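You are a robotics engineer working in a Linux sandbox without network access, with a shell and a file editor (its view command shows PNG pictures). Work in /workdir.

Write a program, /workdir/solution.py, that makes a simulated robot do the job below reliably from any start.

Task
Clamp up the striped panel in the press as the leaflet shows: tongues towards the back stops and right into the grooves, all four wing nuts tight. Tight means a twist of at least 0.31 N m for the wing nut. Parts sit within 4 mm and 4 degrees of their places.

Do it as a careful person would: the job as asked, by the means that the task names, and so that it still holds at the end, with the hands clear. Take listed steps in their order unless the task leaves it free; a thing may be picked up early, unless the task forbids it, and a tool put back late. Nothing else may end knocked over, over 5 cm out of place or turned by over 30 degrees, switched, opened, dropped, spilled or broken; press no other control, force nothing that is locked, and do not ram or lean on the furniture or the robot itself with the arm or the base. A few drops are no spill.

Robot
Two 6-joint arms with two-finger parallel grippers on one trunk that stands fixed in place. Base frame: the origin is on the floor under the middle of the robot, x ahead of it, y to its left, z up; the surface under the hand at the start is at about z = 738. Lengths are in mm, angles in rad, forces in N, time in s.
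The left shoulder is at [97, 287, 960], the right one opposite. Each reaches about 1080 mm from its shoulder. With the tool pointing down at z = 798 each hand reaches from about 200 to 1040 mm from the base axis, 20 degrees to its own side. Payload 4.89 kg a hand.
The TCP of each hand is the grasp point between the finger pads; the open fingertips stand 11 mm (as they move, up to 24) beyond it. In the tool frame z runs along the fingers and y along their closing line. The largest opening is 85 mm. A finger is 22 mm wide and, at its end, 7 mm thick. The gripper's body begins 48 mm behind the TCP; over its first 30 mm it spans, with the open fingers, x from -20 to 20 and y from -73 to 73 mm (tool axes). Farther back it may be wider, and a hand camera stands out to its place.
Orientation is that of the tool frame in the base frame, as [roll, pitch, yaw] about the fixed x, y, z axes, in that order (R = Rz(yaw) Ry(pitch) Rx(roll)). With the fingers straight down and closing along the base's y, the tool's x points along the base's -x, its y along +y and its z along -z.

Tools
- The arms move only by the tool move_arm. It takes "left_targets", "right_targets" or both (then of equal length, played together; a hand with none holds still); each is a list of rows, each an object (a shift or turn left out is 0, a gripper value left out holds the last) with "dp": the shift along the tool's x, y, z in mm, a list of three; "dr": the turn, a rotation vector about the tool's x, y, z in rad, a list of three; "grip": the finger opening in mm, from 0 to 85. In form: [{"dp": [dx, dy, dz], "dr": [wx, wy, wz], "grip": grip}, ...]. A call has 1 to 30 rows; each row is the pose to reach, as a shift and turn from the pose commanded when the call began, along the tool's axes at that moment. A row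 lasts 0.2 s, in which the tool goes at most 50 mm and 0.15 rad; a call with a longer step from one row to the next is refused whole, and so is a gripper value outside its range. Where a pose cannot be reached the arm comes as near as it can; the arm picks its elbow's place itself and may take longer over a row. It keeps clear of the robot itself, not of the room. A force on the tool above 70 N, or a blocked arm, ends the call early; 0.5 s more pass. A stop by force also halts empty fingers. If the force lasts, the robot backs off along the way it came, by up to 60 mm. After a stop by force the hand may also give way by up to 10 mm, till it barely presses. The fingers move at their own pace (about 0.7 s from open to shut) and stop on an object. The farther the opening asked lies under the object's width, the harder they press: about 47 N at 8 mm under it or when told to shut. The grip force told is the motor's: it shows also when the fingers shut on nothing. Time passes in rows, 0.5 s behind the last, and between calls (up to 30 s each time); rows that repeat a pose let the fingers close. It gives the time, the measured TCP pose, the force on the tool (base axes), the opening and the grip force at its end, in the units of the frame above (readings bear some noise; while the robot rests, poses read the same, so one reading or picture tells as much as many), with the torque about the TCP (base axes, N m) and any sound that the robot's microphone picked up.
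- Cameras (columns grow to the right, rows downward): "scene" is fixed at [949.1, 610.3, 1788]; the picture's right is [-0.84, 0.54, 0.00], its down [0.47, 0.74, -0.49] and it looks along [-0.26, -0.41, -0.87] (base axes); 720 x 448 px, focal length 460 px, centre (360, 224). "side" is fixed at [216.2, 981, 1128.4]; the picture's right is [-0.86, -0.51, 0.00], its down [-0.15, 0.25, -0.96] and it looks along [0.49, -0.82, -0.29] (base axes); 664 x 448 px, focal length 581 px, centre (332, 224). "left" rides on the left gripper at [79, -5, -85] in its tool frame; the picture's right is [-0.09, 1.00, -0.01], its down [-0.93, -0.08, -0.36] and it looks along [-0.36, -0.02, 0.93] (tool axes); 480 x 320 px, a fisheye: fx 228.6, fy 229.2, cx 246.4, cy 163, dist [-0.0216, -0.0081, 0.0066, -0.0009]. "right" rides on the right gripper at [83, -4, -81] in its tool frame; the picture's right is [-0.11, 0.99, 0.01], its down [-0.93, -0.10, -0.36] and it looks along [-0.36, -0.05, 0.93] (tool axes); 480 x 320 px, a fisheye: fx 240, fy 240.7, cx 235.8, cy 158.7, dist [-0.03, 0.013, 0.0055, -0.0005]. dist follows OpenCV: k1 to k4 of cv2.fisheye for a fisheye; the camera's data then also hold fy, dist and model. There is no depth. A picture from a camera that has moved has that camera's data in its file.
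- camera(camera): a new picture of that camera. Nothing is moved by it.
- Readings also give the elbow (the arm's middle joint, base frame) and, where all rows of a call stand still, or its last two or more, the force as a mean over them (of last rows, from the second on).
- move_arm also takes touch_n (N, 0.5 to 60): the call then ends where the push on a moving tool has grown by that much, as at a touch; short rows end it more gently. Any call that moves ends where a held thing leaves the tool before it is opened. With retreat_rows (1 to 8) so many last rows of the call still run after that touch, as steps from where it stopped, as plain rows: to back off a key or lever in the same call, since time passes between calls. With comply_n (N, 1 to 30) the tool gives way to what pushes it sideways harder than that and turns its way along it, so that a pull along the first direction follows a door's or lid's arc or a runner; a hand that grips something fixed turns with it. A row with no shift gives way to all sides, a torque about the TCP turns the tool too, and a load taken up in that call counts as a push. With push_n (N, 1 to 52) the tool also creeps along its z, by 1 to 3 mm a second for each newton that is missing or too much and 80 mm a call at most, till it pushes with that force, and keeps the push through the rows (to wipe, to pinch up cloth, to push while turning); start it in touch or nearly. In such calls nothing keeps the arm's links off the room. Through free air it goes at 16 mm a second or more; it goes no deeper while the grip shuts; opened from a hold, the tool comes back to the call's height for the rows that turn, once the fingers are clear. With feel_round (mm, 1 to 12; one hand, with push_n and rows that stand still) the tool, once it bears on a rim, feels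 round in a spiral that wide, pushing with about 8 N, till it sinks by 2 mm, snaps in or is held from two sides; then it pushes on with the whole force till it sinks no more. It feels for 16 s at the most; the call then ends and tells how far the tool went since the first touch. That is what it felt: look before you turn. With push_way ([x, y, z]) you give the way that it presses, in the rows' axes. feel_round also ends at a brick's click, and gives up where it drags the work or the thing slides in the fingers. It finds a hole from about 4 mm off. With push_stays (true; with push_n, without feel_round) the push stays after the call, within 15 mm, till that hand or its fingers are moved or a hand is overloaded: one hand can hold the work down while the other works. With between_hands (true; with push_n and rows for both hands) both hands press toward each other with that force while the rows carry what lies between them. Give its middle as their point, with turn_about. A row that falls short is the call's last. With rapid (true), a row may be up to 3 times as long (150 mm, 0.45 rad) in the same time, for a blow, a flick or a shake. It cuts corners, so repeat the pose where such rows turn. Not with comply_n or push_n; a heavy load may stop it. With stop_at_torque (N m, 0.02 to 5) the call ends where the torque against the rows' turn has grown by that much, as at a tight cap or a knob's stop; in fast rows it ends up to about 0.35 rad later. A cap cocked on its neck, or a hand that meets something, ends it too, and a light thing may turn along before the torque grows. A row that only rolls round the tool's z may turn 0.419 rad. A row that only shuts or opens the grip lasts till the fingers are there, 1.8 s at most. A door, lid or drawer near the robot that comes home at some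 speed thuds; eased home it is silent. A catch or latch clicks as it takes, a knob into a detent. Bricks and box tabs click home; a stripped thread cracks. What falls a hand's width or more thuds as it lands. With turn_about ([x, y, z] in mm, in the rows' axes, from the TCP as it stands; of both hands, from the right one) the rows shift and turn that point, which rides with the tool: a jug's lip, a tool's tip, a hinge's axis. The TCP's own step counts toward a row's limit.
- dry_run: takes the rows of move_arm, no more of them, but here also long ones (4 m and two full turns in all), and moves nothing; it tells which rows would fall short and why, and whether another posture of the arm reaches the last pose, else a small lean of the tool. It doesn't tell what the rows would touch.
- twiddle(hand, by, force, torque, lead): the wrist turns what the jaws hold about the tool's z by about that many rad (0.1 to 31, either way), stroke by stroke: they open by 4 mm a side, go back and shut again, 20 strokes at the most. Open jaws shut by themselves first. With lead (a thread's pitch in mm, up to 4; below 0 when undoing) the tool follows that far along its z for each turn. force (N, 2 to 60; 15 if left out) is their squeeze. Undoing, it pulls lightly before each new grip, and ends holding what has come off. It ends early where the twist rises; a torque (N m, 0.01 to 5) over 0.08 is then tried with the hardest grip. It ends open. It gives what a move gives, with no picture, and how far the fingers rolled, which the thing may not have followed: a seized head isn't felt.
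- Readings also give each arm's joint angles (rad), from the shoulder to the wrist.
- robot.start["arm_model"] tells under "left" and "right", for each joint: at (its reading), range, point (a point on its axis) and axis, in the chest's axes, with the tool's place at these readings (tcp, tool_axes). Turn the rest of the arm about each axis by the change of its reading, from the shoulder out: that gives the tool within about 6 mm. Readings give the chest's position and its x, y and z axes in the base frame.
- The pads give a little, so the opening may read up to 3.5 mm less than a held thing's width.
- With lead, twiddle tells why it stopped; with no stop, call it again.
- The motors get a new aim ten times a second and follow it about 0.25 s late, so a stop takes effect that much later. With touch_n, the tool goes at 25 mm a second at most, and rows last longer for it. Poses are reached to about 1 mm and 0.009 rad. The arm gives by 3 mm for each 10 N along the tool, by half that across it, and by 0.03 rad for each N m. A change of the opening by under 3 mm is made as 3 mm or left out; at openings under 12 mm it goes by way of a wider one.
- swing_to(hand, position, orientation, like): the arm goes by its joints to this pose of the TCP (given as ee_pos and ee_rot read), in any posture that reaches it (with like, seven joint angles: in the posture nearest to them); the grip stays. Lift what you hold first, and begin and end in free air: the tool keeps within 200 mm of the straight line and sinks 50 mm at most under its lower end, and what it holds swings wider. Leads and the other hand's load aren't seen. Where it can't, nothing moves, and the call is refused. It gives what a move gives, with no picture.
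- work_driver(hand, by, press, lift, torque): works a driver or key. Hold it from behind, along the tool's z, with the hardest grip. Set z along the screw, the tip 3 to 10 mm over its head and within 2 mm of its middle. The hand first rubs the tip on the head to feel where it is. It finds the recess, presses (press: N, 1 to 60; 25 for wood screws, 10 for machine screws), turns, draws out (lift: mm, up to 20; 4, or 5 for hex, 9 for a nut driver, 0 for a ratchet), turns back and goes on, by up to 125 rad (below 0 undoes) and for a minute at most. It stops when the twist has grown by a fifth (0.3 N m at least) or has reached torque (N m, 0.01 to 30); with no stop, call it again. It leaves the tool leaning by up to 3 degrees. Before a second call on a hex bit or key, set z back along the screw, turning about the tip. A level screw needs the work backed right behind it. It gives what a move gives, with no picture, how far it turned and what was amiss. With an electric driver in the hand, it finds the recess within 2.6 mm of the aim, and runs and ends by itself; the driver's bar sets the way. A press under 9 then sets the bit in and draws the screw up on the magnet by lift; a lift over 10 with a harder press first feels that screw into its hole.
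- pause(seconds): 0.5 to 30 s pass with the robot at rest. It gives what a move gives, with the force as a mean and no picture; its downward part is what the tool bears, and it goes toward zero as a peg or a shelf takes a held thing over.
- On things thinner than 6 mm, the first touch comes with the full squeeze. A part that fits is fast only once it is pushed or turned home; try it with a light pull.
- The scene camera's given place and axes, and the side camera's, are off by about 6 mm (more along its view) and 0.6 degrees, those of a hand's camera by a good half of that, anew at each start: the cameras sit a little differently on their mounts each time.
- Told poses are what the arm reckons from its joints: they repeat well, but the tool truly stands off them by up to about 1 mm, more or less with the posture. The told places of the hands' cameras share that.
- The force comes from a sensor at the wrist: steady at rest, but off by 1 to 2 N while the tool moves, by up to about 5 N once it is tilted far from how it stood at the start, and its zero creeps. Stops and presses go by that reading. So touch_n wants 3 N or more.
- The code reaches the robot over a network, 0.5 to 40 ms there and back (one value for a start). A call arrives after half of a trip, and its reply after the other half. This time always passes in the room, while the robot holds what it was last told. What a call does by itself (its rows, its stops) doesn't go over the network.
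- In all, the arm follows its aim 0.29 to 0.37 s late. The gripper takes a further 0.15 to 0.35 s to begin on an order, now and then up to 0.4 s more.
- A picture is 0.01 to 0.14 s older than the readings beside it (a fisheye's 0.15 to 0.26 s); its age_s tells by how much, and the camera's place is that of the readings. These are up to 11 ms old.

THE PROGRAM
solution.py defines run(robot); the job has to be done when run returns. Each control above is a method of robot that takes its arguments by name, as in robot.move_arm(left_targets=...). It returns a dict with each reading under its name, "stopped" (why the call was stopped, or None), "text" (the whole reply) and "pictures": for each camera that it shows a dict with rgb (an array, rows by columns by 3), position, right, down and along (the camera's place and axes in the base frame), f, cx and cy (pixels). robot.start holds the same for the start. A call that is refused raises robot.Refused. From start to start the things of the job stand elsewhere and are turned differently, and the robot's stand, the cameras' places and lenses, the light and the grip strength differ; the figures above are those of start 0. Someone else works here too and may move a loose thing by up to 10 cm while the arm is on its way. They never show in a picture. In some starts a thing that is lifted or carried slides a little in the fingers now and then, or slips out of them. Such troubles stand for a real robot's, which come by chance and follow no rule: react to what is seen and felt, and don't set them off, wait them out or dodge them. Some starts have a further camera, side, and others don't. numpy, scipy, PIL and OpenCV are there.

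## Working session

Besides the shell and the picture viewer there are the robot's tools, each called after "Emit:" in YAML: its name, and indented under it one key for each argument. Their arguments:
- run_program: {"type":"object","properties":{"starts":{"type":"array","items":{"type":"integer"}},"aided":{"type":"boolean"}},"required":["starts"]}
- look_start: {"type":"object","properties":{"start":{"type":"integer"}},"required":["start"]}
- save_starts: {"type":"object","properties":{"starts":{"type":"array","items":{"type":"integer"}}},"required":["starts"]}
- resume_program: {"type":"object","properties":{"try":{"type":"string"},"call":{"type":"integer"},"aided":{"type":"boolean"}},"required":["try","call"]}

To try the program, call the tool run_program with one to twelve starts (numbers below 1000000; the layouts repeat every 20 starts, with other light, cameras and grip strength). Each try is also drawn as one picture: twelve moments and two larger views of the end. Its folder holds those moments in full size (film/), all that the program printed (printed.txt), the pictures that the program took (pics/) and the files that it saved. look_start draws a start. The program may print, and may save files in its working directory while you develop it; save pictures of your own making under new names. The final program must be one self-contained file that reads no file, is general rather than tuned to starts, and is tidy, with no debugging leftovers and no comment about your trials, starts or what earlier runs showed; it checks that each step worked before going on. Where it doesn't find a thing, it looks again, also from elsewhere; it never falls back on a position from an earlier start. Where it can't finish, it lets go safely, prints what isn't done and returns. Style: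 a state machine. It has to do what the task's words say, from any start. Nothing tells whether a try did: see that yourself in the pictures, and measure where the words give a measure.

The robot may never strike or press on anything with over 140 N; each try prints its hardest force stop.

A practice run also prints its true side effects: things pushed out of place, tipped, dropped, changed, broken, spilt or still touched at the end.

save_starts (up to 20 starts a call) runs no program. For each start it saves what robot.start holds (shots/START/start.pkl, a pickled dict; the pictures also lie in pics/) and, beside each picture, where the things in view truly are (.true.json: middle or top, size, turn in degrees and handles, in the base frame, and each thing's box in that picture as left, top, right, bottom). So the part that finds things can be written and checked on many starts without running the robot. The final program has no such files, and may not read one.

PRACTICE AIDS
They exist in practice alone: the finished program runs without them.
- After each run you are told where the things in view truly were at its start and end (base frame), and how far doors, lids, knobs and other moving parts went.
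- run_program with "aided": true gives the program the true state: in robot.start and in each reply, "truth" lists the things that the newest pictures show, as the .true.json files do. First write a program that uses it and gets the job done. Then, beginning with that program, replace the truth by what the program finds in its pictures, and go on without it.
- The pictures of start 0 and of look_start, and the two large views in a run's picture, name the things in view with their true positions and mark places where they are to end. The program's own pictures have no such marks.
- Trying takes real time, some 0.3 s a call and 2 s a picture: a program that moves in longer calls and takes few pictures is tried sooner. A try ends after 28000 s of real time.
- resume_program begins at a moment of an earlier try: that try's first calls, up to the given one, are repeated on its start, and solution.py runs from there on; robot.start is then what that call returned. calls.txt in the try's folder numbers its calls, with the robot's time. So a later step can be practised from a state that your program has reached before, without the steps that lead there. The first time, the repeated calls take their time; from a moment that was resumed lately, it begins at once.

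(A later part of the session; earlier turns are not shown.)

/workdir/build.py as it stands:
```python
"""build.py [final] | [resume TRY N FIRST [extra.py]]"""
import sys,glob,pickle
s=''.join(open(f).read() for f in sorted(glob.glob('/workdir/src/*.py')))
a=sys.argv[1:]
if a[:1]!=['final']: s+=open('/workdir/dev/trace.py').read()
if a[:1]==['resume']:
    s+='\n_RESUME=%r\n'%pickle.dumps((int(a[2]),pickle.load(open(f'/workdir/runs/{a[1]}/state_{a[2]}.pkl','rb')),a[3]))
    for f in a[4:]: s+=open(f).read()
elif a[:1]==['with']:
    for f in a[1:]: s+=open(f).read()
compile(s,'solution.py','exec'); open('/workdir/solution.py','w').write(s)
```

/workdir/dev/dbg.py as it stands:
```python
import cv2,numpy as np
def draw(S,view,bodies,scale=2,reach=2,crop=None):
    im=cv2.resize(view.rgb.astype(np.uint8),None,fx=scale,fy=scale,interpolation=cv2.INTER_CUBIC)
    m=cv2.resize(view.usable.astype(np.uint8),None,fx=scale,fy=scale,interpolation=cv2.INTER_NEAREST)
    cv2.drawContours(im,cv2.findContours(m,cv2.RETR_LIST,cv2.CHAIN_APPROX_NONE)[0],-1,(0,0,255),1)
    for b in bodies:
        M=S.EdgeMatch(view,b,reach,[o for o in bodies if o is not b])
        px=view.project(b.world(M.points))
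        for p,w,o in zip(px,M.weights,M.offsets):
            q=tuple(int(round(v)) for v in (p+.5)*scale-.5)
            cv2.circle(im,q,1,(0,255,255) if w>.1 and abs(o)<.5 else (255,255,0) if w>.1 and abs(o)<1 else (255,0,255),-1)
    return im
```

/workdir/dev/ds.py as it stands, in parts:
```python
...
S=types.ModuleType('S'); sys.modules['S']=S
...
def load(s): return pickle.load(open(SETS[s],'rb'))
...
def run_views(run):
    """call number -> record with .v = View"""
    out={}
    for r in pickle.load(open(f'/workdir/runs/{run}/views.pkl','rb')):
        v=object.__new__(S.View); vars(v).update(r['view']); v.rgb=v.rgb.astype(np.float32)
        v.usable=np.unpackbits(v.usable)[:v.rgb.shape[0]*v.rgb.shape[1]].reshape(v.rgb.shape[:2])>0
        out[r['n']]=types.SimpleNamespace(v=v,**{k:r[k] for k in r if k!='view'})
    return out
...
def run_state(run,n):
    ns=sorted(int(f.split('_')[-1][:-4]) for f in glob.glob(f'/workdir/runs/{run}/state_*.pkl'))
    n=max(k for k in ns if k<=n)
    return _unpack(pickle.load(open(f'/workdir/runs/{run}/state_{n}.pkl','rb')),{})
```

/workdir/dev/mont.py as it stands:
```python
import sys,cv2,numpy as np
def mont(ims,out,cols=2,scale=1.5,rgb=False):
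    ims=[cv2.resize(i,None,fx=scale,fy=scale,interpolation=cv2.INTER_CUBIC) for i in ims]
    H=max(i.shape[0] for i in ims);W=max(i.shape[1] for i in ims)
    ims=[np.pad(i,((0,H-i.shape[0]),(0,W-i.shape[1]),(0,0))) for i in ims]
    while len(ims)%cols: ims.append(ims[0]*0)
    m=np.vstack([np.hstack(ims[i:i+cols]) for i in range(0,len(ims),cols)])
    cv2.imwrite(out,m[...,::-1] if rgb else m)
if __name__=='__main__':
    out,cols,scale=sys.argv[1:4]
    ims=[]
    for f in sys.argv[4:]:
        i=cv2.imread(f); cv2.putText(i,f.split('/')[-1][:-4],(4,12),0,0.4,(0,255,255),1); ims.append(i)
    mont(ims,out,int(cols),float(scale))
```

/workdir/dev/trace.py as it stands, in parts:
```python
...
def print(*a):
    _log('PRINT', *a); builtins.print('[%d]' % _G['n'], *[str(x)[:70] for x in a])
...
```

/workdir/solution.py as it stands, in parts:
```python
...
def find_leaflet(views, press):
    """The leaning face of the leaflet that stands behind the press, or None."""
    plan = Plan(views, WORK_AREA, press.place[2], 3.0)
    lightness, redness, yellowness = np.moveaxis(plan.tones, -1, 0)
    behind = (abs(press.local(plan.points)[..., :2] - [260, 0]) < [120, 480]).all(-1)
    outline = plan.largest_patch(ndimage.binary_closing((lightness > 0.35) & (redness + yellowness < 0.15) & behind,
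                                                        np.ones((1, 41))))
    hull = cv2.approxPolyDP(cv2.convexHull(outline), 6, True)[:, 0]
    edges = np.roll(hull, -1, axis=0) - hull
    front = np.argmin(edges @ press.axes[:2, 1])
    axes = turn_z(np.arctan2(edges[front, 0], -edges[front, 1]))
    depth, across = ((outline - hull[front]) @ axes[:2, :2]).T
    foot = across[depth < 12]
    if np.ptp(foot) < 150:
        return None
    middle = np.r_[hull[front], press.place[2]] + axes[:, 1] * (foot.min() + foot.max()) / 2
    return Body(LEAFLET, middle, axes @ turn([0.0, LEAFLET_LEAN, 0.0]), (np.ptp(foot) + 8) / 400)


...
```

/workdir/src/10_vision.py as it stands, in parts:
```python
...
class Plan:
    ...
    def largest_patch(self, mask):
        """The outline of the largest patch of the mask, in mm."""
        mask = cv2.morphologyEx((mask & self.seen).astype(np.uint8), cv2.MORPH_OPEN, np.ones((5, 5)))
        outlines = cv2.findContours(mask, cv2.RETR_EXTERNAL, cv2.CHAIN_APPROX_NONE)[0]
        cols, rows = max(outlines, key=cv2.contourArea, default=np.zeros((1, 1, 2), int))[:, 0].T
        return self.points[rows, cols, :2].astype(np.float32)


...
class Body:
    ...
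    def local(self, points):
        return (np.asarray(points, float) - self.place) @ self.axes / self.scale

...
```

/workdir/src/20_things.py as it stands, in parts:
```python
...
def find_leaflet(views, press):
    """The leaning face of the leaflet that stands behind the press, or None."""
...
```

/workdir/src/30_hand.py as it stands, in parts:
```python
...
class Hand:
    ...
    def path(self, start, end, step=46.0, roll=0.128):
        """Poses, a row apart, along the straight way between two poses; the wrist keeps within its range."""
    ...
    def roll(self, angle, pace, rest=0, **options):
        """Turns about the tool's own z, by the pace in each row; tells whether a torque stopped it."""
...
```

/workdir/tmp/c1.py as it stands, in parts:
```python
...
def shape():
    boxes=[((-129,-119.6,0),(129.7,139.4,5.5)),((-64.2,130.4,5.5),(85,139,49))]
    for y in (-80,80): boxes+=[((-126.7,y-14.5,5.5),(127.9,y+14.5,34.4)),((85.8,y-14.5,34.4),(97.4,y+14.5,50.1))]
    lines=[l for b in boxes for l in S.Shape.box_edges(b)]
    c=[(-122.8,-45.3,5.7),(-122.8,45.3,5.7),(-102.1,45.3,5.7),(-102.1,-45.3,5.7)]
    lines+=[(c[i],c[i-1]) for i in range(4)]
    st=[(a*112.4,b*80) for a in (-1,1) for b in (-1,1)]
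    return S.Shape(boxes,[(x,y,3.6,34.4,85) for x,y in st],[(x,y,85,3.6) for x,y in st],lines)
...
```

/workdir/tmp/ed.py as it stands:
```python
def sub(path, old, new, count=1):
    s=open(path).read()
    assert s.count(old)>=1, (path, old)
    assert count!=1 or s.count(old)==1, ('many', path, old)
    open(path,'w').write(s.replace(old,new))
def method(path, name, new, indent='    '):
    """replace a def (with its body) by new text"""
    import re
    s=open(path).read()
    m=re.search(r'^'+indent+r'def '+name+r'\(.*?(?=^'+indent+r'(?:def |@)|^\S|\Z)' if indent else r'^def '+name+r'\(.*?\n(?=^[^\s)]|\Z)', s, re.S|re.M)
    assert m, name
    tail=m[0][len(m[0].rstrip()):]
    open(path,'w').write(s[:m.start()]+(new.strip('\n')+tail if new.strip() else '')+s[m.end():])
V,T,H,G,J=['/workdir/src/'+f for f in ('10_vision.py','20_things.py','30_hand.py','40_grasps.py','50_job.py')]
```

View /workdir/tmp/a2.png

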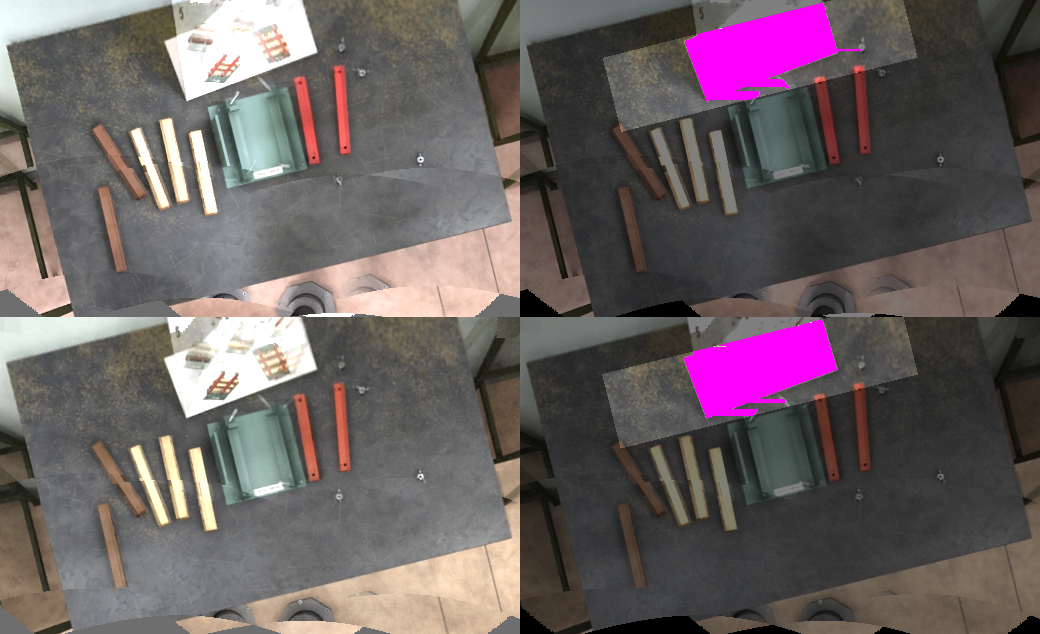

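```bash
cd /workdir && cat > tmp/l3.py <<'E'
import sys; sys.path.insert(0,'/workdir/dev')
from ds import *
from scipy import ndimage
from multiprocessing import Pool
import importlib
def old(views,press):
    return S.find_leaflet(views,press)
def new(views, press,k=5):
    Plan,WORK_AREA,turn_z,turn,Body,LEAFLET,LEAFLET_LEAN=S.Plan,S.WORK_AREA,S.turn_z,S.turn,S.Body,S.LEAFLET,S.LEAFLET_LEAN
    plan = Plan(views, WORK_AREA, press.place[2], 3.0)
    lightness, redness, yellowness = np.moveaxis(plan.tones, -1, 0)
    behind = (abs(press.local(plan.points)[..., :2] - [260, 0]) < [120, 480]).all(-1)
    paper = ndimage.binary_opening((lightness > 0.35) & (redness + yellowness < 0.15) & behind, np.ones((k, k)))
    outline = plan.largest_patch(ndimage.binary_closing(paper, np.ones((1, 41))))
    hull = cv2.approxPolyDP(cv2.convexHull(outline), 6, True)[:, 0]
    edges = np.roll(hull, -1, axis=0) - hull
    front = np.argmin(edges @ press.axes[:2, 1])
    axes = turn_z(np.arctan2(edges[front, 0], -edges[front, 1]))
    depth, across = ((outline - hull[front]) @ axes[:2, :2]).T
    foot = across[depth < 12]
    if np.ptp(foot) < 150:
        return None
    middle = np.r_[hull[front], press.place[2]] + axes[:, 1] * (foot.min() + foot.max()) / 2
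    return Body(LEAFLET, middle, axes @ turn([0.0, LEAFLET_LEAN, 0.0]), (np.ptp(foot) + 8) / 400)
def f(r):
    V=run_views(r); st=run_state(r,10**6); j=st if not isinstance(st,list) else st[0]
    ks=sorted(V)
    recs=[V[k] for k in ks[14:22]]
    views=[]
    for rec in recs:
        v=rec.v
        v.table_tone=(j.left if v.place[1]>0 else j.right).table_tone
        # undo the leaflet's mask in the upper part of the picture
        rows, cols = np.indices(v.rgb.shape[:2])
        u = np.hypot((cols - v.centre[0]) / v.focal[0], (rows - v.centre[1]) / v.focal[1]) < 0.98
        u[:2]=u[-2:]=u[:,:2]=u[:,-2:]=False
        v.usable[:170]=u[:170]
        views.append(v)
    press=j.press
    d=lambda L:None if L is None else '%5.0f %5.0f s%.2f %5.1f'%(*press.local(L.place)[:2],L.scale,np.degrees(np.arctan2(-L.axes[0,1],L.axes[1,1])))
    return '%s | %s | %s | %s | %s'%(r,d(j.leaflet),d(old(views,press)),d(new(views,press,5)),d(new(views,press,4)))
rs=sorted((r.split('/')[-1] for r in glob.glob('/workdir/runs/03[0145]_start*')),key=lambda r:int(r.split('start')[1])%20)
with Pool(4) as p: print('\n'.join(p.map(f,rs)))
E
python3 tmp/l3.py
```

```text
030_start80 |   234   -55 s1.07  -1.2 |   234   -55 s1.07  -1.2 |   234   -55 s1.07  -1.2 |   234   -55 s1.07  -1.2
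034_start100 |   234   -55 s1.07  -1.2 |   234   -55 s1.07  -1.2 |   234   -55 s1.07  -1.2 |   234   -55 s1.07  -1.2
034_start101 |   197    67 s1.04 -16.0 |   190    69 s1.04 -17.9 |   197    66 s1.04 -15.9 |   197    66 s1.04 -15.9
030_start81 |   189    68 s1.04 -17.7 |   189    68 s1.04 -17.7 |   194    67 s1.04 -16.3 |   194    67 s1.04 -16.3
030_start82 |   212     3 s1.12  -5.1 |   213     5 s1.12  -4.7 |   213     5 s1.12  -4.7 |   213     5 s1.12  -4.7
034_start102 |   214     4 s1.13  -4.3 |   214     4 s1.13  -4.3 |   214     4 s1.13  -4.3 |   214     4 s1.13  -4.3
031_start82 |   213     5 s1.12  -4.7 |   213     5 s1.12  -4.7 |   213     5 s1.12  -4.7 |   213     5 s1.12  -4.7
035_start122 |   213     6 s1.13  -4.7 |   213     6 s1.13  -4.7 |   213     6 s1.13  -4.7 |   213     6 s1.13  -4.7
034_start103 |   188     9 s1.01  -0.9 |   188     7 s1.00  -0.9 |   188     7 s1.00  -0.9 |   188     7 s1.00  -0.9
031_start83 |   187     8 s1.01  -0.9 |   187     8 s1.01  -0.9 |   187     8 s1.01  -0.9 |   187     8 s1.01  -0.9
031_start84 |   188   -25 s1.04  21.7 |   177   -82 s0.80  28.8 |   192   -20 s1.06  20.4 |   192   -20 s1.06  20.4
034_start104 |   180   -96 s0.73  29.0 |   183  -139 s0.55  33.2 |   196   -22 s1.07  19.9 |   196   -22 s1.07  19.9
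034_start105 |   195   -82 s1.14  -7.4 |   195   -82 s1.14  -7.4 |   195   -82 s1.14  -7.4 |   195   -82 s1.14  -7.4
031_start85 |   194   -83 s1.14  -7.4 |   193   -84 s1.14  -7.7 |   193   -84 s1.14  -7.7 |   193   -84 s1.14  -7.7
034_start106 |   222    -5 s1.03  12.7 |   223    -7 s1.03  12.9 |   223    -7 s1.03  12.9 |   223    -7 s1.03  12.9
031_start86 |   224    -8 s1.03  13.0 |   224    -8 s1.03  13.0 |   224    -8 s1.03  13.0 |   224    -8 s1.03  13.0
034_start107 |   216   -39 s1.03  -3.0 |   216   -40 s1.04  -3.0 |   216   -40 s1.04  -3.0 |   216   -40 s1.04  -3.0
031_start87 |   218   -42 s1.00  -2.6 |   218   -41 s1.03  -2.6 |   218   -41 s1.03  -2.6 |   218   -41 s1.03  -2.6
031_start88 |   211   -70 s1.11  -7.6 |   211   -70 s1.11  -7.6 |   211   -70 s1.11  -7.6 |   211   -70 s1.11  -7.6
034_start108 |   212   -68 s1.10  -7.2 |   212   -68 s1.10  -7.2 |   212   -68 s1.10  -7.2 |   212   -68 s1.10  -7.2
034_start109 |   210    88 s1.03  -6.0 |   210    88 s1.03  -6.0 |   210    88 s1.03  -6.0 |   210    88 s1.03  -6.0
031_start89 |   209    87 s1.03  -6.0 |   209    87 s1.03  -6.0 |   209    87 s1.03  -6.0 |   209    87 s1.03  -6.0
030_start90 |   192  -109 s1.11 -17.1 |   192  -109 s1.11 -17.1 |   192  -109 s1.11 -17.1 |   192  -109 s1.11 -17.1
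035_start110 |   193  -110 s1.10 -16.7 |   193  -110 s1.10 -16.7 |   193  -110 s1.10 -16.7 |   193  -110 s1.10 -16.7
035_start111 |   213   -46 s1.05  10.6 |   213   -46 s1.05  10.6 |   213   -46 s1.05  10.6 |   213   -46 s1.05  10.6
035_start112 |   228    -4 s1.15   0.8 |   228    -4 s1.15   0.8 |   228    -4 s1.15   0.8 |   228    -4 s1.15   0.8
035_start113 |   199   -61 s1.08  11.1 |   199   -61 s1.08  11.1 |   199   -61 s1.08  11.1 |   199   -61 s1.08  11.1
030_start93 |   199   -63 s1.09  11.0 |   200   -62 s1.08  10.7 |   200   -62 s1.08  10.7 |   200   -62 s1.08  10.7
035_start114 |   231   -72 s1.11  -9.0 |   231   -70 s1.12  -8.9 |   231   -70 s1.12  -8.9 |   231   -70 s1.12  -8.9
035_start115 |   181    63 s1.02  -5.2 |   180    63 s1.02  -5.2 |   180    63 s1.02  -5.2 |   180    63 s1.02  -5.2
030_start95 |   181    62 s1.03  -5.5 |   179    62 s1.03  -5.2 |   179    62 s1.03  -5.2 |   179    62 s1.03  -5.2
035_start116 |   224   -64 s1.14 -18.7 |   224   -64 s1.14 -18.7 |   224   -64 s1.14 -18.7 |   224   -64 s1.14 -18.7
035_start117 |   205   -92 s1.03   1.3 |   205   -92 s1.03   1.3 |   205   -92 s1.03   1.3 |   205   -92 s1.03   1.3
030_start97 |   204   -92 s1.02   1.3 |   203   -92 s1.02   1.7 |   204   -92 s1.02   1.3 |   204   -92 s1.02   1.3
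035_start118 |   250    11 s1.01  -7.0 |   250    11 s1.01  -7.0 |   250    11 s1.01  -7.0 |   250    11 s1.01  -7.0
030_start99 |   185   -57 s1.14   9.8 |   185   -57 s1.14   9.8 |   185   -57 s1.14   9.8 |   185   -57 s1.14   9.8
035_start119 |   185   -58 s1.14   9.7 |   185   -58 s1.14   9.7 |   185   -58 s1.14   9.7 |   185   -58 s1.14   9.7
```

```bash
cd /workdir/tmp && python3 - <<'E'
from ed import *
sub(T,'''    outline = plan.largest_patch(ndimage.binary_closing((lightness > 0.35) & (redness + yellowness < 0.15) & behind,
                                                        np.ones((1, 41))))
''','''    paper = ndimage.binary_opening((lightness > 0.35) & (redness + yellowness < 0.15) & behind, np.ones((5, 5)))
    outline = plan.largest_patch(ndimage.binary_closing(paper, np.ones((1, 41))))
''')
E
cd /workdir && python3 dev/mock.py 0 4; python3 build.py final && grep -n "pickle\|open(\|print(" solution.py; wc -l solution.py; python3 -m pyflakes solution.py 2>/dev/null
```

```text
1384:                print(f"Trouble: {trouble}.")
1388:                print(f"Cannot go on: {trouble}.")
1706:            print(f"Trouble in withdrawing: {trouble}.")
1710:        print(f"Not done: {', '.join(undone)}." if undone else "The panel is clamped up.")
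1714 solution.py
```

Emit:
run_program:
  starts: [123,124,125,126,127,128,129,130,131,132]

```text
start 123: the program ran to its end; ended at 1952 s after 1003 calls; force stops 0; side effects: none; picture: runs/036_start123/film.png
truly, at the start (base frame, mm): grooved pine stave middle [619.0, 132.0, 746.0], turned -7.0 degrees; walnut stave middle [594.0, -355.0, 746.0], turned 0.0 degrees; middle pine stave middle [743.0, 246.0, 746.0], turned 172.0 degrees; walnut stave middle [684.0, 180.0, 746.0], turned -10.0 degrees; tongued pine stave middle [600.0, -277.0, 746.0], turned 4.0 degrees; red clamp bar middle [645.0, 517.0, 747.0], turned 4.0 degrees; red clamp bar middle [691.0, 346.0, 747.0], turned 171.0 degrees; wing nut middle [655.0, -482.0, 747.0], turned -98.0 degrees; wing nut middle [820.0, -318.0, 747.0], turned 91.0 degrees; wing nut middle [478.0, -497.0, 747.0], turned -48.0 degrees; wing nut middle [778.0, -442.0, 747.0], turned -43.0 degrees
truly, at the end (base frame, mm): grooved pine stave middle [749.0, -98.0, 784.0], turned -95.0 degrees; walnut stave middle [718.0, -96.0, 784.0], turned -95.0 degrees; middle pine stave middle [684.0, -93.0, 784.0], turned -95.0 degrees; walnut stave middle [650.0, -91.0, 784.0], turned -95.0 degrees; tongued pine stave middle [616.0, -88.0, 784.0], turned -95.0 degrees; red clamp bar middle [669.0, -178.0, 806.0], turned -4.0 degrees; red clamp bar middle [682.0, -8.0, 806.0], turned 176.0 degrees; wing nut middle [789.0, -187.0, 830.0], turned -38.0 degrees; wing nut middle [563.0, 1.0, 830.0], turned -136.0 degrees; wing nut middle [802.0, -18.0, 830.0], turned 143.0 degrees; wing nut middle [549.0, -168.0, 830.0], turned 5.0 degrees
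Trouble: the nut slipped out of the fingers.
Trouble: the nut is not where it was seen.
The panel is clamped up.

start 124: the program ran to its end; ended at 1637 s after 891 calls; force stops 0; side effects: none; picture: runs/036_start124/film.png
truly, at the start (base frame, mm): grooved pine stave middle [690.0, 349.0, 753.0], turned -159.0 degrees; walnut stave middle [709.0, 442.0, 753.0], turned 33.0 degrees; middle pine stave middle [678.0, 192.0, 753.0], turned 12.0 degrees; walnut stave middle [510.0, 460.0, 753.0], turned -167.0 degrees; tongued pine stave middle [714.0, 276.0, 753.0], turned -168.0 degrees; red clamp bar middle [831.0, -128.0, 754.0], turned 10.0 degrees; red clamp bar middle [861.0, -229.0, 754.0], turned 4.0 degrees; wing nut middle [656.0, -219.0, 754.0], turned -172.0 degrees; wing nut middle [1049.0, -227.0, 754.0], turned 168.0 degrees; wing nut middle [720.0, -463.0, 754.0], turned 1.0 degrees; wing nut middle [974.0, -287.0, 754.0], turned 78.0 degrees
truly, at the end (base frame, mm): grooved pine stave middle [851.0, 34.0, 787.0], turned -76.0 degrees; walnut stave middle [823.0, 27.0, 787.0], turned -76.0 degrees; middle pine stave middle [793.0, 20.0, 787.0], turned -76.0 degrees; walnut stave middle [764.0, 12.0, 787.0], turned -76.0 degrees; tongued pine stave middle [733.0, 5.0, 787.0], turned -76.0 degrees; red clamp bar middle [768.0, 92.0, 807.0], turned 14.0 degrees; red clamp bar middle [805.0, -57.0, 807.0], turned 14.0 degrees; wing nut middle [873.0, 119.0, 829.0], turned 120.0 degrees; wing nut middle [700.0, -83.0, 828.0], turned -139.0 degrees; wing nut middle [662.0, 67.0, 828.0], turned -144.0 degrees; wing nut middle [910.0, -30.0, 829.0], turned -29.0 degrees
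The panel is clamped up.

start 125: the program ran to its end; ended at 1641 s after 852 calls; force stops 0; side effects: none; picture: runs/036_start125/film.png
truly, at the start (base frame, mm): grooved pine stave middle [821.0, 457.0, 746.0], turned -30.0 degrees; walnut stave middle [589.0, -157.0, 746.0], turned 158.0 degrees; middle pine stave middle [848.0, 218.0, 746.0], turned -2.0 degrees; walnut stave middle [854.0, 351.0, 746.0], turned -13.0 degrees; tongued pine stave middle [773.0, 285.0, 746.0], turned -3.0 degrees; red clamp bar middle [873.0, 132.0, 747.0], turned -16.0 degrees; red clamp bar middle [815.0, -331.0, 747.0], turned -91.0 degrees; wing nut middle [496.0, -319.0, 747.0], turned -143.0 degrees; wing nut middle [654.0, -286.0, 747.0], turned 25.0 degrees; wing nut middle [528.0, -353.0, 747.0], turned 160.0 degrees; wing nut middle [639.0, -403.0, 747.0], turned -7.0 degrees
truly, at the end (base frame, mm): grooved pine stave middle [831.0, -56.0, 784.0], turned -103.0 degrees; walnut stave middle [801.0, -49.0, 784.0], turned -103.0 degrees; middle pine stave middle [768.0, -43.0, 784.0], turned -103.0 degrees; walnut stave middle [735.0, -35.0, 783.0], turned -103.0 degrees; tongued pine stave middle [703.0, -27.0, 783.0], turned -103.0 degrees; red clamp bar middle [778.0, 42.0, 805.0], turned -13.0 degrees; red clamp bar middle [741.0, -122.0, 805.0], turned -12.0 degrees; wing nut middle [663.0, 67.0, 829.0], turned 98.0 degrees; wing nut middle [894.0, 15.0, 829.0], turned 34.0 degrees; wing nut middle [857.0, -149.0, 829.0], turned -129.0 degrees; wing nut middle [626.0, -96.0, 828.0], turned -18.0 degrees
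The panel is clamped up.

start 126: the program ran to its end; ended at 1619 s after 882 calls; force stops 0; side effects: none; picture: runs/036_start126/film.png
truly, at the start (base frame, mm): grooved pine stave middle [647.0, 395.0, 749.0], turned 19.0 degrees; walnut stave middle [785.0, 128.0, 749.0], turned 8.0 degrees; middle pine stave middle [752.0, 288.0, 749.0], turned -169.0 degrees; walnut stave middle [689.0, 211.0, 749.0], turned -162.0 degrees; tongued pine stave middle [540.0, 467.0, 749.0], turned -154.0 degrees; red clamp bar middle [834.0, -238.0, 750.0], turned -163.0 degrees; red clamp bar middle [874.0, -290.0, 750.0], turned 20.0 degrees; wing nut middle [767.0, -399.0, 750.0], turned -130.0 degrees; wing nut middle [951.0, -321.0, 750.0], turned -169.0 degrees; wing nut middle [621.0, -538.0, 750.0], turned 124.0 degrees; wing nut middle [1052.0, -429.0, 750.0], turned -115.0 degrees
truly, at the end (base frame, mm): grooved pine stave middle [833.0, -33.0, 783.0], turned -81.0 degrees; walnut stave middle [747.0, -47.0, 783.0], turned -81.0 degrees; middle pine stave middle [776.0, -42.0, 783.0], turned -81.0 degrees; walnut stave middle [806.0, -37.0, 783.0], turned -81.0 degrees; tongued pine stave middle [717.0, -51.0, 783.0], turned -81.0 degrees; red clamp bar middle [781.0, -117.0, 802.0], turned -171.0 degrees; red clamp bar middle [757.0, 31.0, 802.0], turned 9.0 degrees; wing nut middle [862.0, 48.0, 823.0], turned -89.0 degrees; wing nut middle [653.0, 14.0, 823.0], turned -29.0 degrees; wing nut middle [886.0, -100.0, 823.0], turned 161.0 degrees; wing nut middle [677.0, -134.0, 823.0], turned -31.0 degrees
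The panel is clamped up.

start 127: the program ran to its end; ended at 1869 s after 969 calls; force stops 0; side effects: none; picture: runs/036_start127/film.png
truly, at the start (base frame, mm): grooved pine stave middle [673.0, 400.0, 754.0], turned -165.0 degrees; walnut stave middle [643.0, 167.0, 754.0], turned 2.0 degrees; middle pine stave middle [765.0, 236.0, 754.0], turned -179.0 degrees; walnut stave middle [664.0, 505.0, 754.0], turned -165.0 degrees; tongued pine stave middle [670.0, 305.0, 754.0], turned 18.0 degrees; red clamp bar middle [665.0, -187.0, 755.0], turned -10.0 degrees; red clamp bar middle [745.0, -279.0, 755.0], turned -20.0 degrees; wing nut middle [579.0, -396.0, 755.0], turned -129.0 degrees; wing nut middle [897.0, -376.0, 755.0], turned 48.0 degrees; wing nut middle [671.0, -514.0, 755.0], turned -157.0 degrees; wing nut middle [662.0, -379.0, 755.0], turned 60.0 degrees
truly, at the end (base frame, mm): grooved pine stave middle [761.0, -10.0, 792.0], turned -85.0 degrees; walnut stave middle [663.0, -18.0, 792.0], turned -85.0 degrees; middle pine stave middle [697.0, -15.0, 792.0], turned -85.0 degrees; walnut stave middle [730.0, -12.0, 792.0], turned -85.0 degrees; tongued pine stave middle [630.0, -20.0, 792.0], turned -85.0 degrees; red clamp bar middle [681.0, 68.0, 814.0], turned 5.0 degrees; red clamp bar middle [695.0, -99.0, 814.0], turned 4.0 degrees; wing nut middle [800.0, 78.0, 837.0], turned 23.0 degrees; wing nut middle [578.0, -109.0, 837.0], turned -163.0 degrees; wing nut middle [814.0, -90.0, 837.0], turned 20.0 degrees; wing nut middle [564.0, 58.0, 837.0], turned -135.0 degrees
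The panel is clamped up.

start 128: the program ran to its end; ended at 1760 s after 924 calls; force stops 0; side effects: none; picture: runs/036_start128/film.png
truly, at the start (base frame, mm): grooved pine stave middle [774.0, 572.0, 756.0], turned -144.0 degrees; walnut stave middle [783.0, 375.0, 756.0], turned 173.0 degrees; middle pine stave middle [768.0, 289.0, 756.0], turned -19.0 degrees; walnut stave middle [699.0, 448.0, 756.0], turned 4.0 degrees; tongued pine stave middle [709.0, -483.0, 756.0], turned 14.0 degrees; red clamp bar middle [455.0, -104.0, 757.0], turned 175.0 degrees; red clamp bar middle [772.0, 223.0, 757.0], turned -14.0 degrees; wing nut middle [625.0, -212.0, 757.0], turned -98.0 degrees; wing nut middle [767.0, -234.0, 757.0], turned -169.0 degrees; wing nut middle [501.0, -336.0, 757.0], turned 169.0 degrees; wing nut middle [632.0, -370.0, 757.0], turned -39.0 degrees
truly, at the end (base frame, mm): grooved pine stave middle [799.0, 34.0, 791.0], turned -93.0 degrees; walnut stave middle [771.0, 36.0, 791.0], turned -93.0 degrees; middle pine stave middle [740.0, 37.0, 791.0], turned -93.0 degrees; walnut stave middle [709.0, 39.0, 791.0], turned -93.0 degrees; tongued pine stave middle [679.0, 41.0, 791.0], turned -93.0 degrees; red clamp bar middle [728.0, -39.0, 811.0], turned 177.0 degrees; red clamp bar middle [736.0, 114.0, 811.0], turned -3.0 degrees; wing nut middle [845.0, 109.0, 832.0], turned -93.0 degrees; wing nut middle [629.0, 120.0, 832.0], turned 141.0 degrees; wing nut middle [837.0, -44.0, 832.0], turned -166.0 degrees; wing nut middle [621.0, -33.0, 832.0], turned -155.0 degrees
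The panel is clamped up.

start 129: the program ran to its end; ended at 1570 s after 820 calls; force stops 0; side effects: none; picture: runs/036_start129/film.png
truly, at the start (base frame, mm): grooved pine stave middle [803.0, 467.0, 742.0], turned 147.0 degrees; walnut stave middle [628.0, 420.0, 742.0], turned -176.0 degrees; middle pine stave middle [582.0, -295.0, 742.0], turned -6.0 degrees; walnut stave middle [674.0, 302.0, 742.0], turned -3.0 degrees; tongued pine stave middle [603.0, 226.0, 742.0], turned 4.0 degrees; red clamp bar middle [531.0, -208.0, 743.0], turned 8.0 degrees; red clamp bar middle [628.0, 141.0, 743.0], turned 177.0 degrees; wing nut middle [669.0, -395.0, 743.0], turned 23.0 degrees; wing nut middle [897.0, -292.0, 743.0], turned 9.0 degrees; wing nut middle [495.0, -475.0, 743.0], turned -38.0 degrees; wing nut middle [522.0, -435.0, 743.0], turned 177.0 degrees
truly, at the end (base frame, mm): grooved pine stave middle [732.0, -48.0, 778.0], turned -94.0 degrees; walnut stave middle [638.0, -42.0, 777.0], turned -94.0 degrees; middle pine stave middle [670.0, -44.0, 778.0], turned -94.0 degrees; walnut stave middle [702.0, -46.0, 778.0], turned -94.0 degrees; tongued pine stave middle [606.0, -39.0, 777.0], turned -94.0 degrees; red clamp bar middle [656.0, -123.0, 798.0], turned -4.0 degrees; red clamp bar middle [667.0, 37.0, 798.0], turned -4.0 degrees; wing nut middle [555.0, 44.0, 820.0], turned -106.0 degrees; wing nut middle [544.0, -116.0, 821.0], turned -69.0 degrees; wing nut middle [770.0, -131.0, 821.0], turned -10.0 degrees; wing nut middle [781.0, 28.0, 821.0], turned -173.0 degrees
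The panel is clamped up.

start 130: the program ran to its end; ended at 2101 s after 1063 calls; force stops 0; side effects: none; picture: runs/036_start130/film.png
truly, at the start (base frame, mm): grooved pine stave middle [846.0, 383.0, 751.0], turned 164.0 degrees; walnut stave middle [699.0, 187.0, 751.0], turned -15.0 degrees; middle pine stave middle [785.0, 245.0, 751.0], turned -9.0 degrees; walnut stave middle [887.0, 492.0, 751.0], turned -22.0 degrees; tongued pine stave middle [802.0, 327.0, 751.0], turned -20.0 degrees; red clamp bar middle [632.0, -161.0, 752.0], turned -8.0 degrees; red clamp bar middle [683.0, -252.0, 752.0], turned -1.0 degrees; wing nut middle [658.0, -341.0, 752.0], turned -113.0 degrees; wing nut middle [735.0, -364.0, 752.0], turned -130.0 degrees; wing nut middle [548.0, -496.0, 752.0], turned -144.0 degrees; wing nut middle [772.0, -472.0, 752.0], turned 28.0 degrees
truly, at the end (base frame, mm): grooved pine stave middle [806.0, -43.0, 788.0], turned -99.0 degrees; walnut stave middle [776.0, -39.0, 788.0], turned -99.0 degrees; middle pine stave middle [744.0, -34.0, 788.0], turned -99.0 degrees; walnut stave middle [711.0, -29.0, 788.0], turned -99.0 degrees; tongued pine stave middle [679.0, -24.0, 788.0], turned -99.0 degrees; red clamp bar middle [724.0, -113.0, 809.0], turned -8.0 degrees; red clamp bar middle [748.0, 49.0, 809.0], turned -8.0 degrees; wing nut middle [863.0, 32.0, 833.0], turned 93.0 degrees; wing nut middle [633.0, 66.0, 832.0], turned -22.0 degrees; wing nut middle [839.0, -131.0, 833.0], turned 149.0 degrees; wing nut middle [609.0, -97.0, 832.0], turned 163.0 degrees
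Trouble: the nut is not where it was seen.
Trouble: the nut slipped out of the fingers.
The panel is clamped up.

start 131: the program ran to its end; ended at 1897 s after 950 calls; force stops 0; side effects: none; picture: runs/036_start131/film.png
truly, at the start (base frame, mm): grooved pine stave middle [658.0, 370.0, 745.0], turned 179.0 degrees; walnut stave middle [557.0, 257.0, 745.0], turned -176.0 degrees; middle pine stave middle [628.0, 163.0, 745.0], turned -176.0 degrees; walnut stave middle [708.0, 465.0, 745.0], turned 170.0 degrees; tongued pine stave middle [730.0, 312.0, 745.0], turned -6.0 degrees; red clamp bar middle [532.0, -257.0, 746.0], turned -175.0 degrees; red clamp bar middle [471.0, -429.0, 746.0], turned 71.0 degrees; wing nut middle [738.0, -330.0, 747.0], turned 108.0 degrees; wing nut middle [769.0, -267.0, 747.0], turned 96.0 degrees; wing nut middle [797.0, -371.0, 747.0], turned 18.0 degrees; wing nut middle [711.0, -417.0, 747.0], turned 129.0 degrees
truly, at the end (base frame, mm): grooved pine stave middle [741.0, -29.0, 779.0], turned -90.0 degrees; walnut stave middle [714.0, -29.0, 779.0], turned -90.0 degrees; middle pine stave middle [684.0, -30.0, 779.0], turned -90.0 degrees; walnut stave middle [654.0, -30.0, 779.0], turned -90.0 degrees; tongued pine stave middle [624.0, -30.0, 779.0], turned -90.0 degrees; red clamp bar middle [677.0, -105.0, 799.0], turned -179.0 degrees; red clamp bar middle [677.0, 45.0, 799.0], turned 1.0 degrees; wing nut middle [570.0, 45.0, 819.0], turned 1.0 degrees; wing nut middle [782.0, 46.0, 820.0], turned 87.0 degrees; wing nut middle [571.0, -105.0, 819.0], turned -74.0 degrees; wing nut middle [783.0, -104.0, 820.0], turned 121.0 degrees
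Trouble: the nut slipped out of the fingers.
The panel is clamped up.

start 132: the program ran to its end; ended at 1663 s after 884 calls; force stops 0; side effects: none; picture: runs/036_start132/film.png
truly, at the start (base frame, mm): grooved pine stave middle [565.0, 374.0, 758.0], turned -166.0 degrees; walnut stave middle [606.0, 525.0, 758.0], turned -5.0 degrees; middle pine stave middle [693.0, 297.0, 758.0], turned 5.0 degrees; walnut stave middle [550.0, -130.0, 758.0], turned 174.0 degrees; tongued pine stave middle [696.0, -58.0, 758.0], turned -172.0 degrees; red clamp bar middle [673.0, 458.0, 759.0], turned 179.0 degrees; red clamp bar middle [555.0, 631.0, 759.0], turned -173.0 degrees; wing nut middle [508.0, -231.0, 760.0], turned -41.0 degrees; wing nut middle [584.0, -218.0, 760.0], turned 21.0 degrees; wing nut middle [562.0, -310.0, 760.0], turned -109.0 degrees; wing nut middle [626.0, -292.0, 760.0], turned 9.0 degrees
truly, at the end (base frame, mm): grooved pine stave middle [723.0, 104.0, 795.0], turned -89.0 degrees; walnut stave middle [627.0, 102.0, 795.0], turned -89.0 degrees; middle pine stave middle [660.0, 102.0, 795.0], turned -89.0 degrees; walnut stave middle [693.0, 103.0, 795.0], turned -89.0 degrees; tongued pine stave middle [594.0, 101.0, 795.0], turned -89.0 degrees; red clamp bar middle [651.0, 185.0, 817.0], turned -179.0 degrees; red clamp bar middle [654.0, 19.0, 817.0], turned -179.0 degrees; wing nut middle [767.0, 187.0, 840.0], turned -57.0 degrees; wing nut middle [534.0, 182.0, 840.0], turned -124.0 degrees; wing nut middle [770.0, 22.0, 840.0], turned 127.0 degrees; wing nut middle [538.0, 17.0, 840.0], turned -42.0 degrees
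The panel is clamped up.
```

```bash
cd /workdir && cp -r src bak/src_036 && cp solution.py bak/solution_036.py; ls runs/036_start123 runs/036_start123/pics | head -30; head -5 runs/036_start123/calls.txt; for s in 123 130 131; do echo == $s; grep -n -i "left the\|thud\|slip" runs/036_start$s/calls.txt | head; done
```

```text
runs/036_start123:
calls.txt
film
film.png
pics
printed.txt
solution.py

runs/036_start123/pics:
000_left.json
000_left.png
000_right.json
000_right.png
000_scene.json
000_scene.png
000_side.json
000_side.png
004_right.json
004_right.png
007_right.json
007_right.png
009_right.json
009_right.png
012_right.json
012_right.png
014_right.json
014_right.png
017_right.json
017_right.png
019_right.json
1 2.3 s move_arm
2 5.3 s move_arm
3 5.3 s camera
4 11.3 s move_arm
5 11.3 s camera
== 123
== 130
== 131
```

View /workdir/runs/036_start130/film.png

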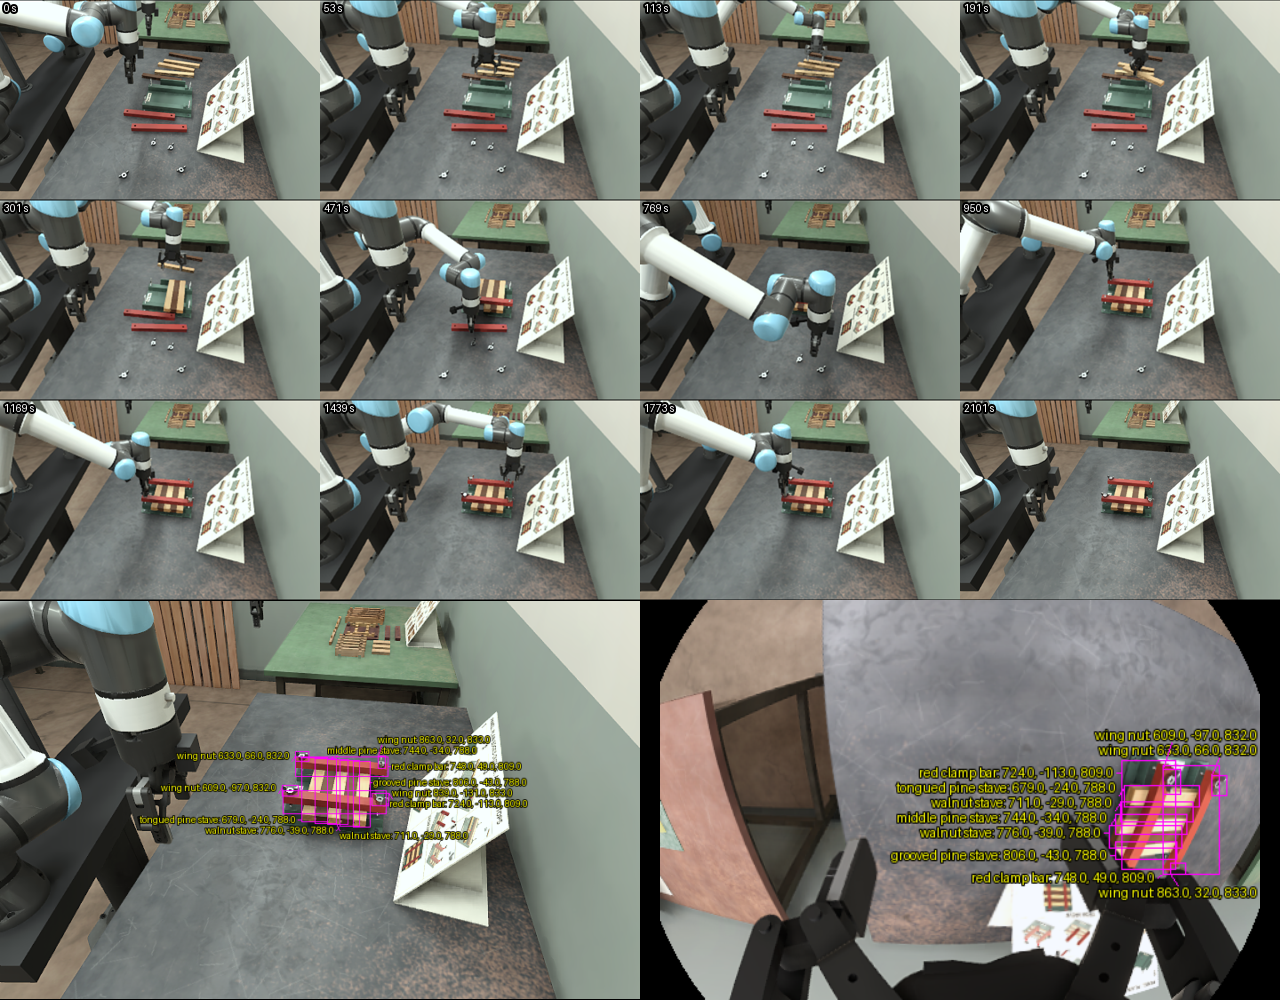

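```bash
cd /workdir && cat > tmp/s1.py <<'E'
import sys,glob,json,numpy as np
for r in sys.argv[1:]:
    calls=[l.split() for l in open(f'/workdir/runs/{r}/calls.txt')]
    fs=sorted(glob.glob(f'/workdir/runs/{r}/pics/*.json'),key=lambda f:int(f.split('/')[-1].split('_')[0]))
    print('==',r,len(fs),sum(c[3]=='camera' for c in calls))
    out=[]
    for f in fs[4:]:
        d=json.load(open(f))
        out.append('%s %s'%(f.split('/')[-1][:-5],np.round(d['position']).astype(int).tolist()))
    print(' | '.join(out[-75:]))
E
python3 tmp/s1.py 036_start131; cut -d' ' -f4- runs/036_start131/calls.txt | sort | uniq -c | sort -rn | head
```

```text
== 036_start131 123 119
147_right [667, 267, 843] | 153_right [686, 73, 904] | 171_right [682, 94, 1003] | 174_right [739, 172, 933] | 177_right [739, 172, 874] | 181_right [739, 172, 844] | 186_right [658, 74, 907] | 204_right [681, 94, 1003] | 210_left [817, 449, 935] | 213_left [816, 449, 876] | 216_left [816, 449, 846] | 222_left [624, 73, 908] | 239_left [678, 92, 1005] | 241_left [621, 320, 934] | 244_left [621, 320, 875] | 247_left [622, 320, 846] | 252_left [595, 72, 908] | 267_left [678, 91, 1005] | 280_right [682, 93, 1003] | 282_right [422, -268, 934] | 285_right [423, -268, 876] | 289_right [423, -268, 846] | 293_right [567, -106, 942] | 302_right [681, 94, 1002] | 305_right [434, -533, 934] | 308_right [435, -534, 876] | 311_right [435, -534, 846] | 315_right [566, 43, 942] | 325_right [680, 94, 1002] | 327_right [697, -494, 933] | 329_right [692, -414, 949] | 331_right [726, -340, 934] | 333_right [790, -449, 934] | 335_right [778, -371, 948] | 338_right [806, -294, 934] | 340_right [735, -409, 933] | 342_right [719, -330, 949] | 344_right [743, -253, 933] | 346_right [773, -345, 933] | 348_right [750, -269, 949] |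 350_right [768, -189, 933] | 353_right [778, -344, 933] | 356_right [777, -346, 874] | 359_right [777, -346, 844] | 365_right [680, 94, 1003] | 369_left [685, 247, 1151] | 372_left [706, 476, 1152] | 374_left [464, 477, 1171] | 377_left [433, 197, 1180] | 380_right [683, -251, 1148] | 382_right [705, -482, 1149] | 384_right [462, -482, 1170] | 386_right [430, -201, 1177] | 389_right [776, -345, 933] | 391_right [753, -268, 948] | 393_right [770, -188, 933] | 396_right [812, -332, 933] | 399_right [810, -332, 874] | 402_right [811, -333, 844] | 406_right [710, 13, 941] | 461_right [763, -405, 934] | 464_right [763, -405, 876] | 467_right [763, -405, 846] | 471_right [504, 3, 944] | 528_right [763, -477, 934] | 531_right [763, -478, 874] | 534_right [763, -478, 845] | 539_right [707, -125, 943] | 595_right [723, -397, 933] | 598_right [723, -397, 875] | 602_right [723, -397, 844] | 606_right [497, -132, 943] | 662_right [681, 92, 1004] | 835_left [678, 91, 1005] | 1015_right [681, 94, 1003]
    831 move_arm
    119 camera
```

```bash
cd /workdir && python3 tmp/s1.py 036_start123 036_start130
```

```text
== 036_start123 137 133
227_left [476, -286, 872] | 231_left [475, -286, 842] | 235_left [600, 31, 910] | 250_left [693, 33, 1002] | 264_right [694, 33, 1004] | 267_left [566, 368, 932] | 270_left [567, 368, 874] | 273_left [567, 369, 844] | 278_left [557, 3, 950] | 285_left [692, 33, 1002] | 288_left [520, 510, 931] | 291_left [520, 511, 874] | 295_left [520, 511, 844] | 300_left [544, -166, 950] | 310_left [692, 32, 1002] | 313_right [441, -563, 934] | 315_right [465, -487, 949] | 317_right [519, -433, 934] | 319_right [629, -555, 935] | 322_right [639, -475, 949] | 324_right [683, -412, 934] | 326_right [762, -516, 935] | 328_right [763, -437, 949] | 330_right [800, -369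, 934] | 332_right [816, -396, 934] | 335_right [804, -317, 949] | 338_right [828, -244, 934] | 341_right [528, -556, 934] | 344_right [528, -556, 874] | 347_right [529, -556, 844] | 351_right [728, -40, 952] | 408_right [816, -396, 934] | 411_right [818, -396, 875] | 414_right [818, -397, 845] | 419_right [494, -32, 954] | 476_right [640, -557, 934] | 479_right [641, -558, 875] | 482_right [641, -558, 845] | 490_right [695, 33, 1004] | 494_left [686, 251, 1148] | 496_left [706, 482, 1147] | 498_left [464, 481, 1168] | 500_left [432, 202, 1175] | 503_right [685, -247, 1150] | 505_right [706, -477, 1150] | 507_right [464, -478, 1171] | 509_right [432, -197, 1179] | 512_right [582, -563, 934] | 514_right [597, -483, 949] | 516_right [643, -423, 934] | 518_right [556, -544, 934] | 521_right [555, -544, 875] | 524_right [555, -544, 846] | 528_right [712, -194, 952] | 583_right [833, -496, 934] | 586_right [833, -497, 875] | 591_right [695, 32, 1004] | 595_left [686, 250, 1147] | 597_left [706, 480, 1147] | 599_left [464, 481, 1168] | 601_left [432, 201, 1176] | 604_right [685, -248, 1150] | 606_right [705, -478, 1150] | 608_right [463, -478, 1171] | 610_right [431, -198, 1177] | 612_right [757, -463, 934] | 614_right [752, -383, 949] | 616_right [783, -312, 934] | 619_right [831, -431, 934] | 623_right [832, -430, 875] | 626_right [833, -430, 845] | 630_right [475, -184, 953] | 684_right [695, 33, 1004] | 874_left [693, 34, 1002] | 1067_right [695, 34, 1004]
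== 036_start130 154 150
314_right [578, -423, 936] | 316_right [761, -547, 937] | 318_right [755, -470, 952] | 321_right [790, -396, 937] | 323_right [732, -439, 936] | 325_right [717, -364, 952] | 327_right [740, -284, 936] | 329_right [655, -417, 936] | 331_right [638, -343, 951] | 334_right [659, -262, 936] | 336_right [631, -413, 936] | 339_right [633, -415, 877] | 342_right [632, -416, 848] | 354_left [441, -74, 940] | 357_left [440, -73, 881] | 360_left [440, -73, 852] | 364_left [780, 58, 957] | 422_right [690, -427, 936] | 425_right [689, -428, 877] | 429_right [755, 93, 1004] | 433_left [678, 249, 1154] | 435_left [697, 480, 1154] | 437_left [455, 479, 1178] | 440_left [424, 200, 1185] | 443_right [685, -254, 1151] | 445_right [705, -484, 1152] | 447_right [463, -485, 1173] | 449_right [431, -204, 1180] | 451_right [678, -500, 937] | 454_right [671, -425, 952] | 456_right [703, -348, 936] | 458_right [649, -492, 936] | 461_right [649, -492, 878] | 464_right [649, -493, 848] | 471_right [756, 93, 1006] | 475_left [676, 250, 1154] | 478_left [697, 480, 1154] | 480_left [455, 480, 1177] | 482_left [423, 201, 1184] | 485_right [685, -255, 1151] | 487_right [705, -485, 1151] | 489_right [463, -485, 1173] | 491_right [431, -205, 1180] | 493_right [729, -150, 1011] | 495_right [740, -73, 1011] | 497_right [750, -3, 1011] | 499_right [732, 60, 1011] | 502_left [614, 60, 1164] | 506_left [757, 379, 1116] | 508_left [594, 589, 1106] | 510_left [393, 378, 1121] | 513_left [414, 60, 1121] | 516_right [623, -66, 1161] | 518_right [766, -386, 1114] | 520_right [603, -595, 1101] | 522_right [400, -385, 1115] | 524_right [421, -64, 1115] | 526_right [680, -399, 936] | 529_right [660, -325, 951] | 531_right [679, -244, 936] | 533_right [615, -366, 936] | 536_right [614, -367, 877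] | 539_right [614, -367, 848] | 543_right [570, 24, 953] | 601_right [489, -546, 936] | 604_right [488, -546, 878] | 607_right [488, -546, 847] | 611_right [764, -149, 952] | 668_right [708, -515, 937] | 671_right [706, -514, 878] | 674_right [706, -514, 848] | 678_right [538, -125, 954] | 735_right [757, 93, 1005] | 926_left [760, 101, 1010] | 1130_right [757, 94, 1006]
```

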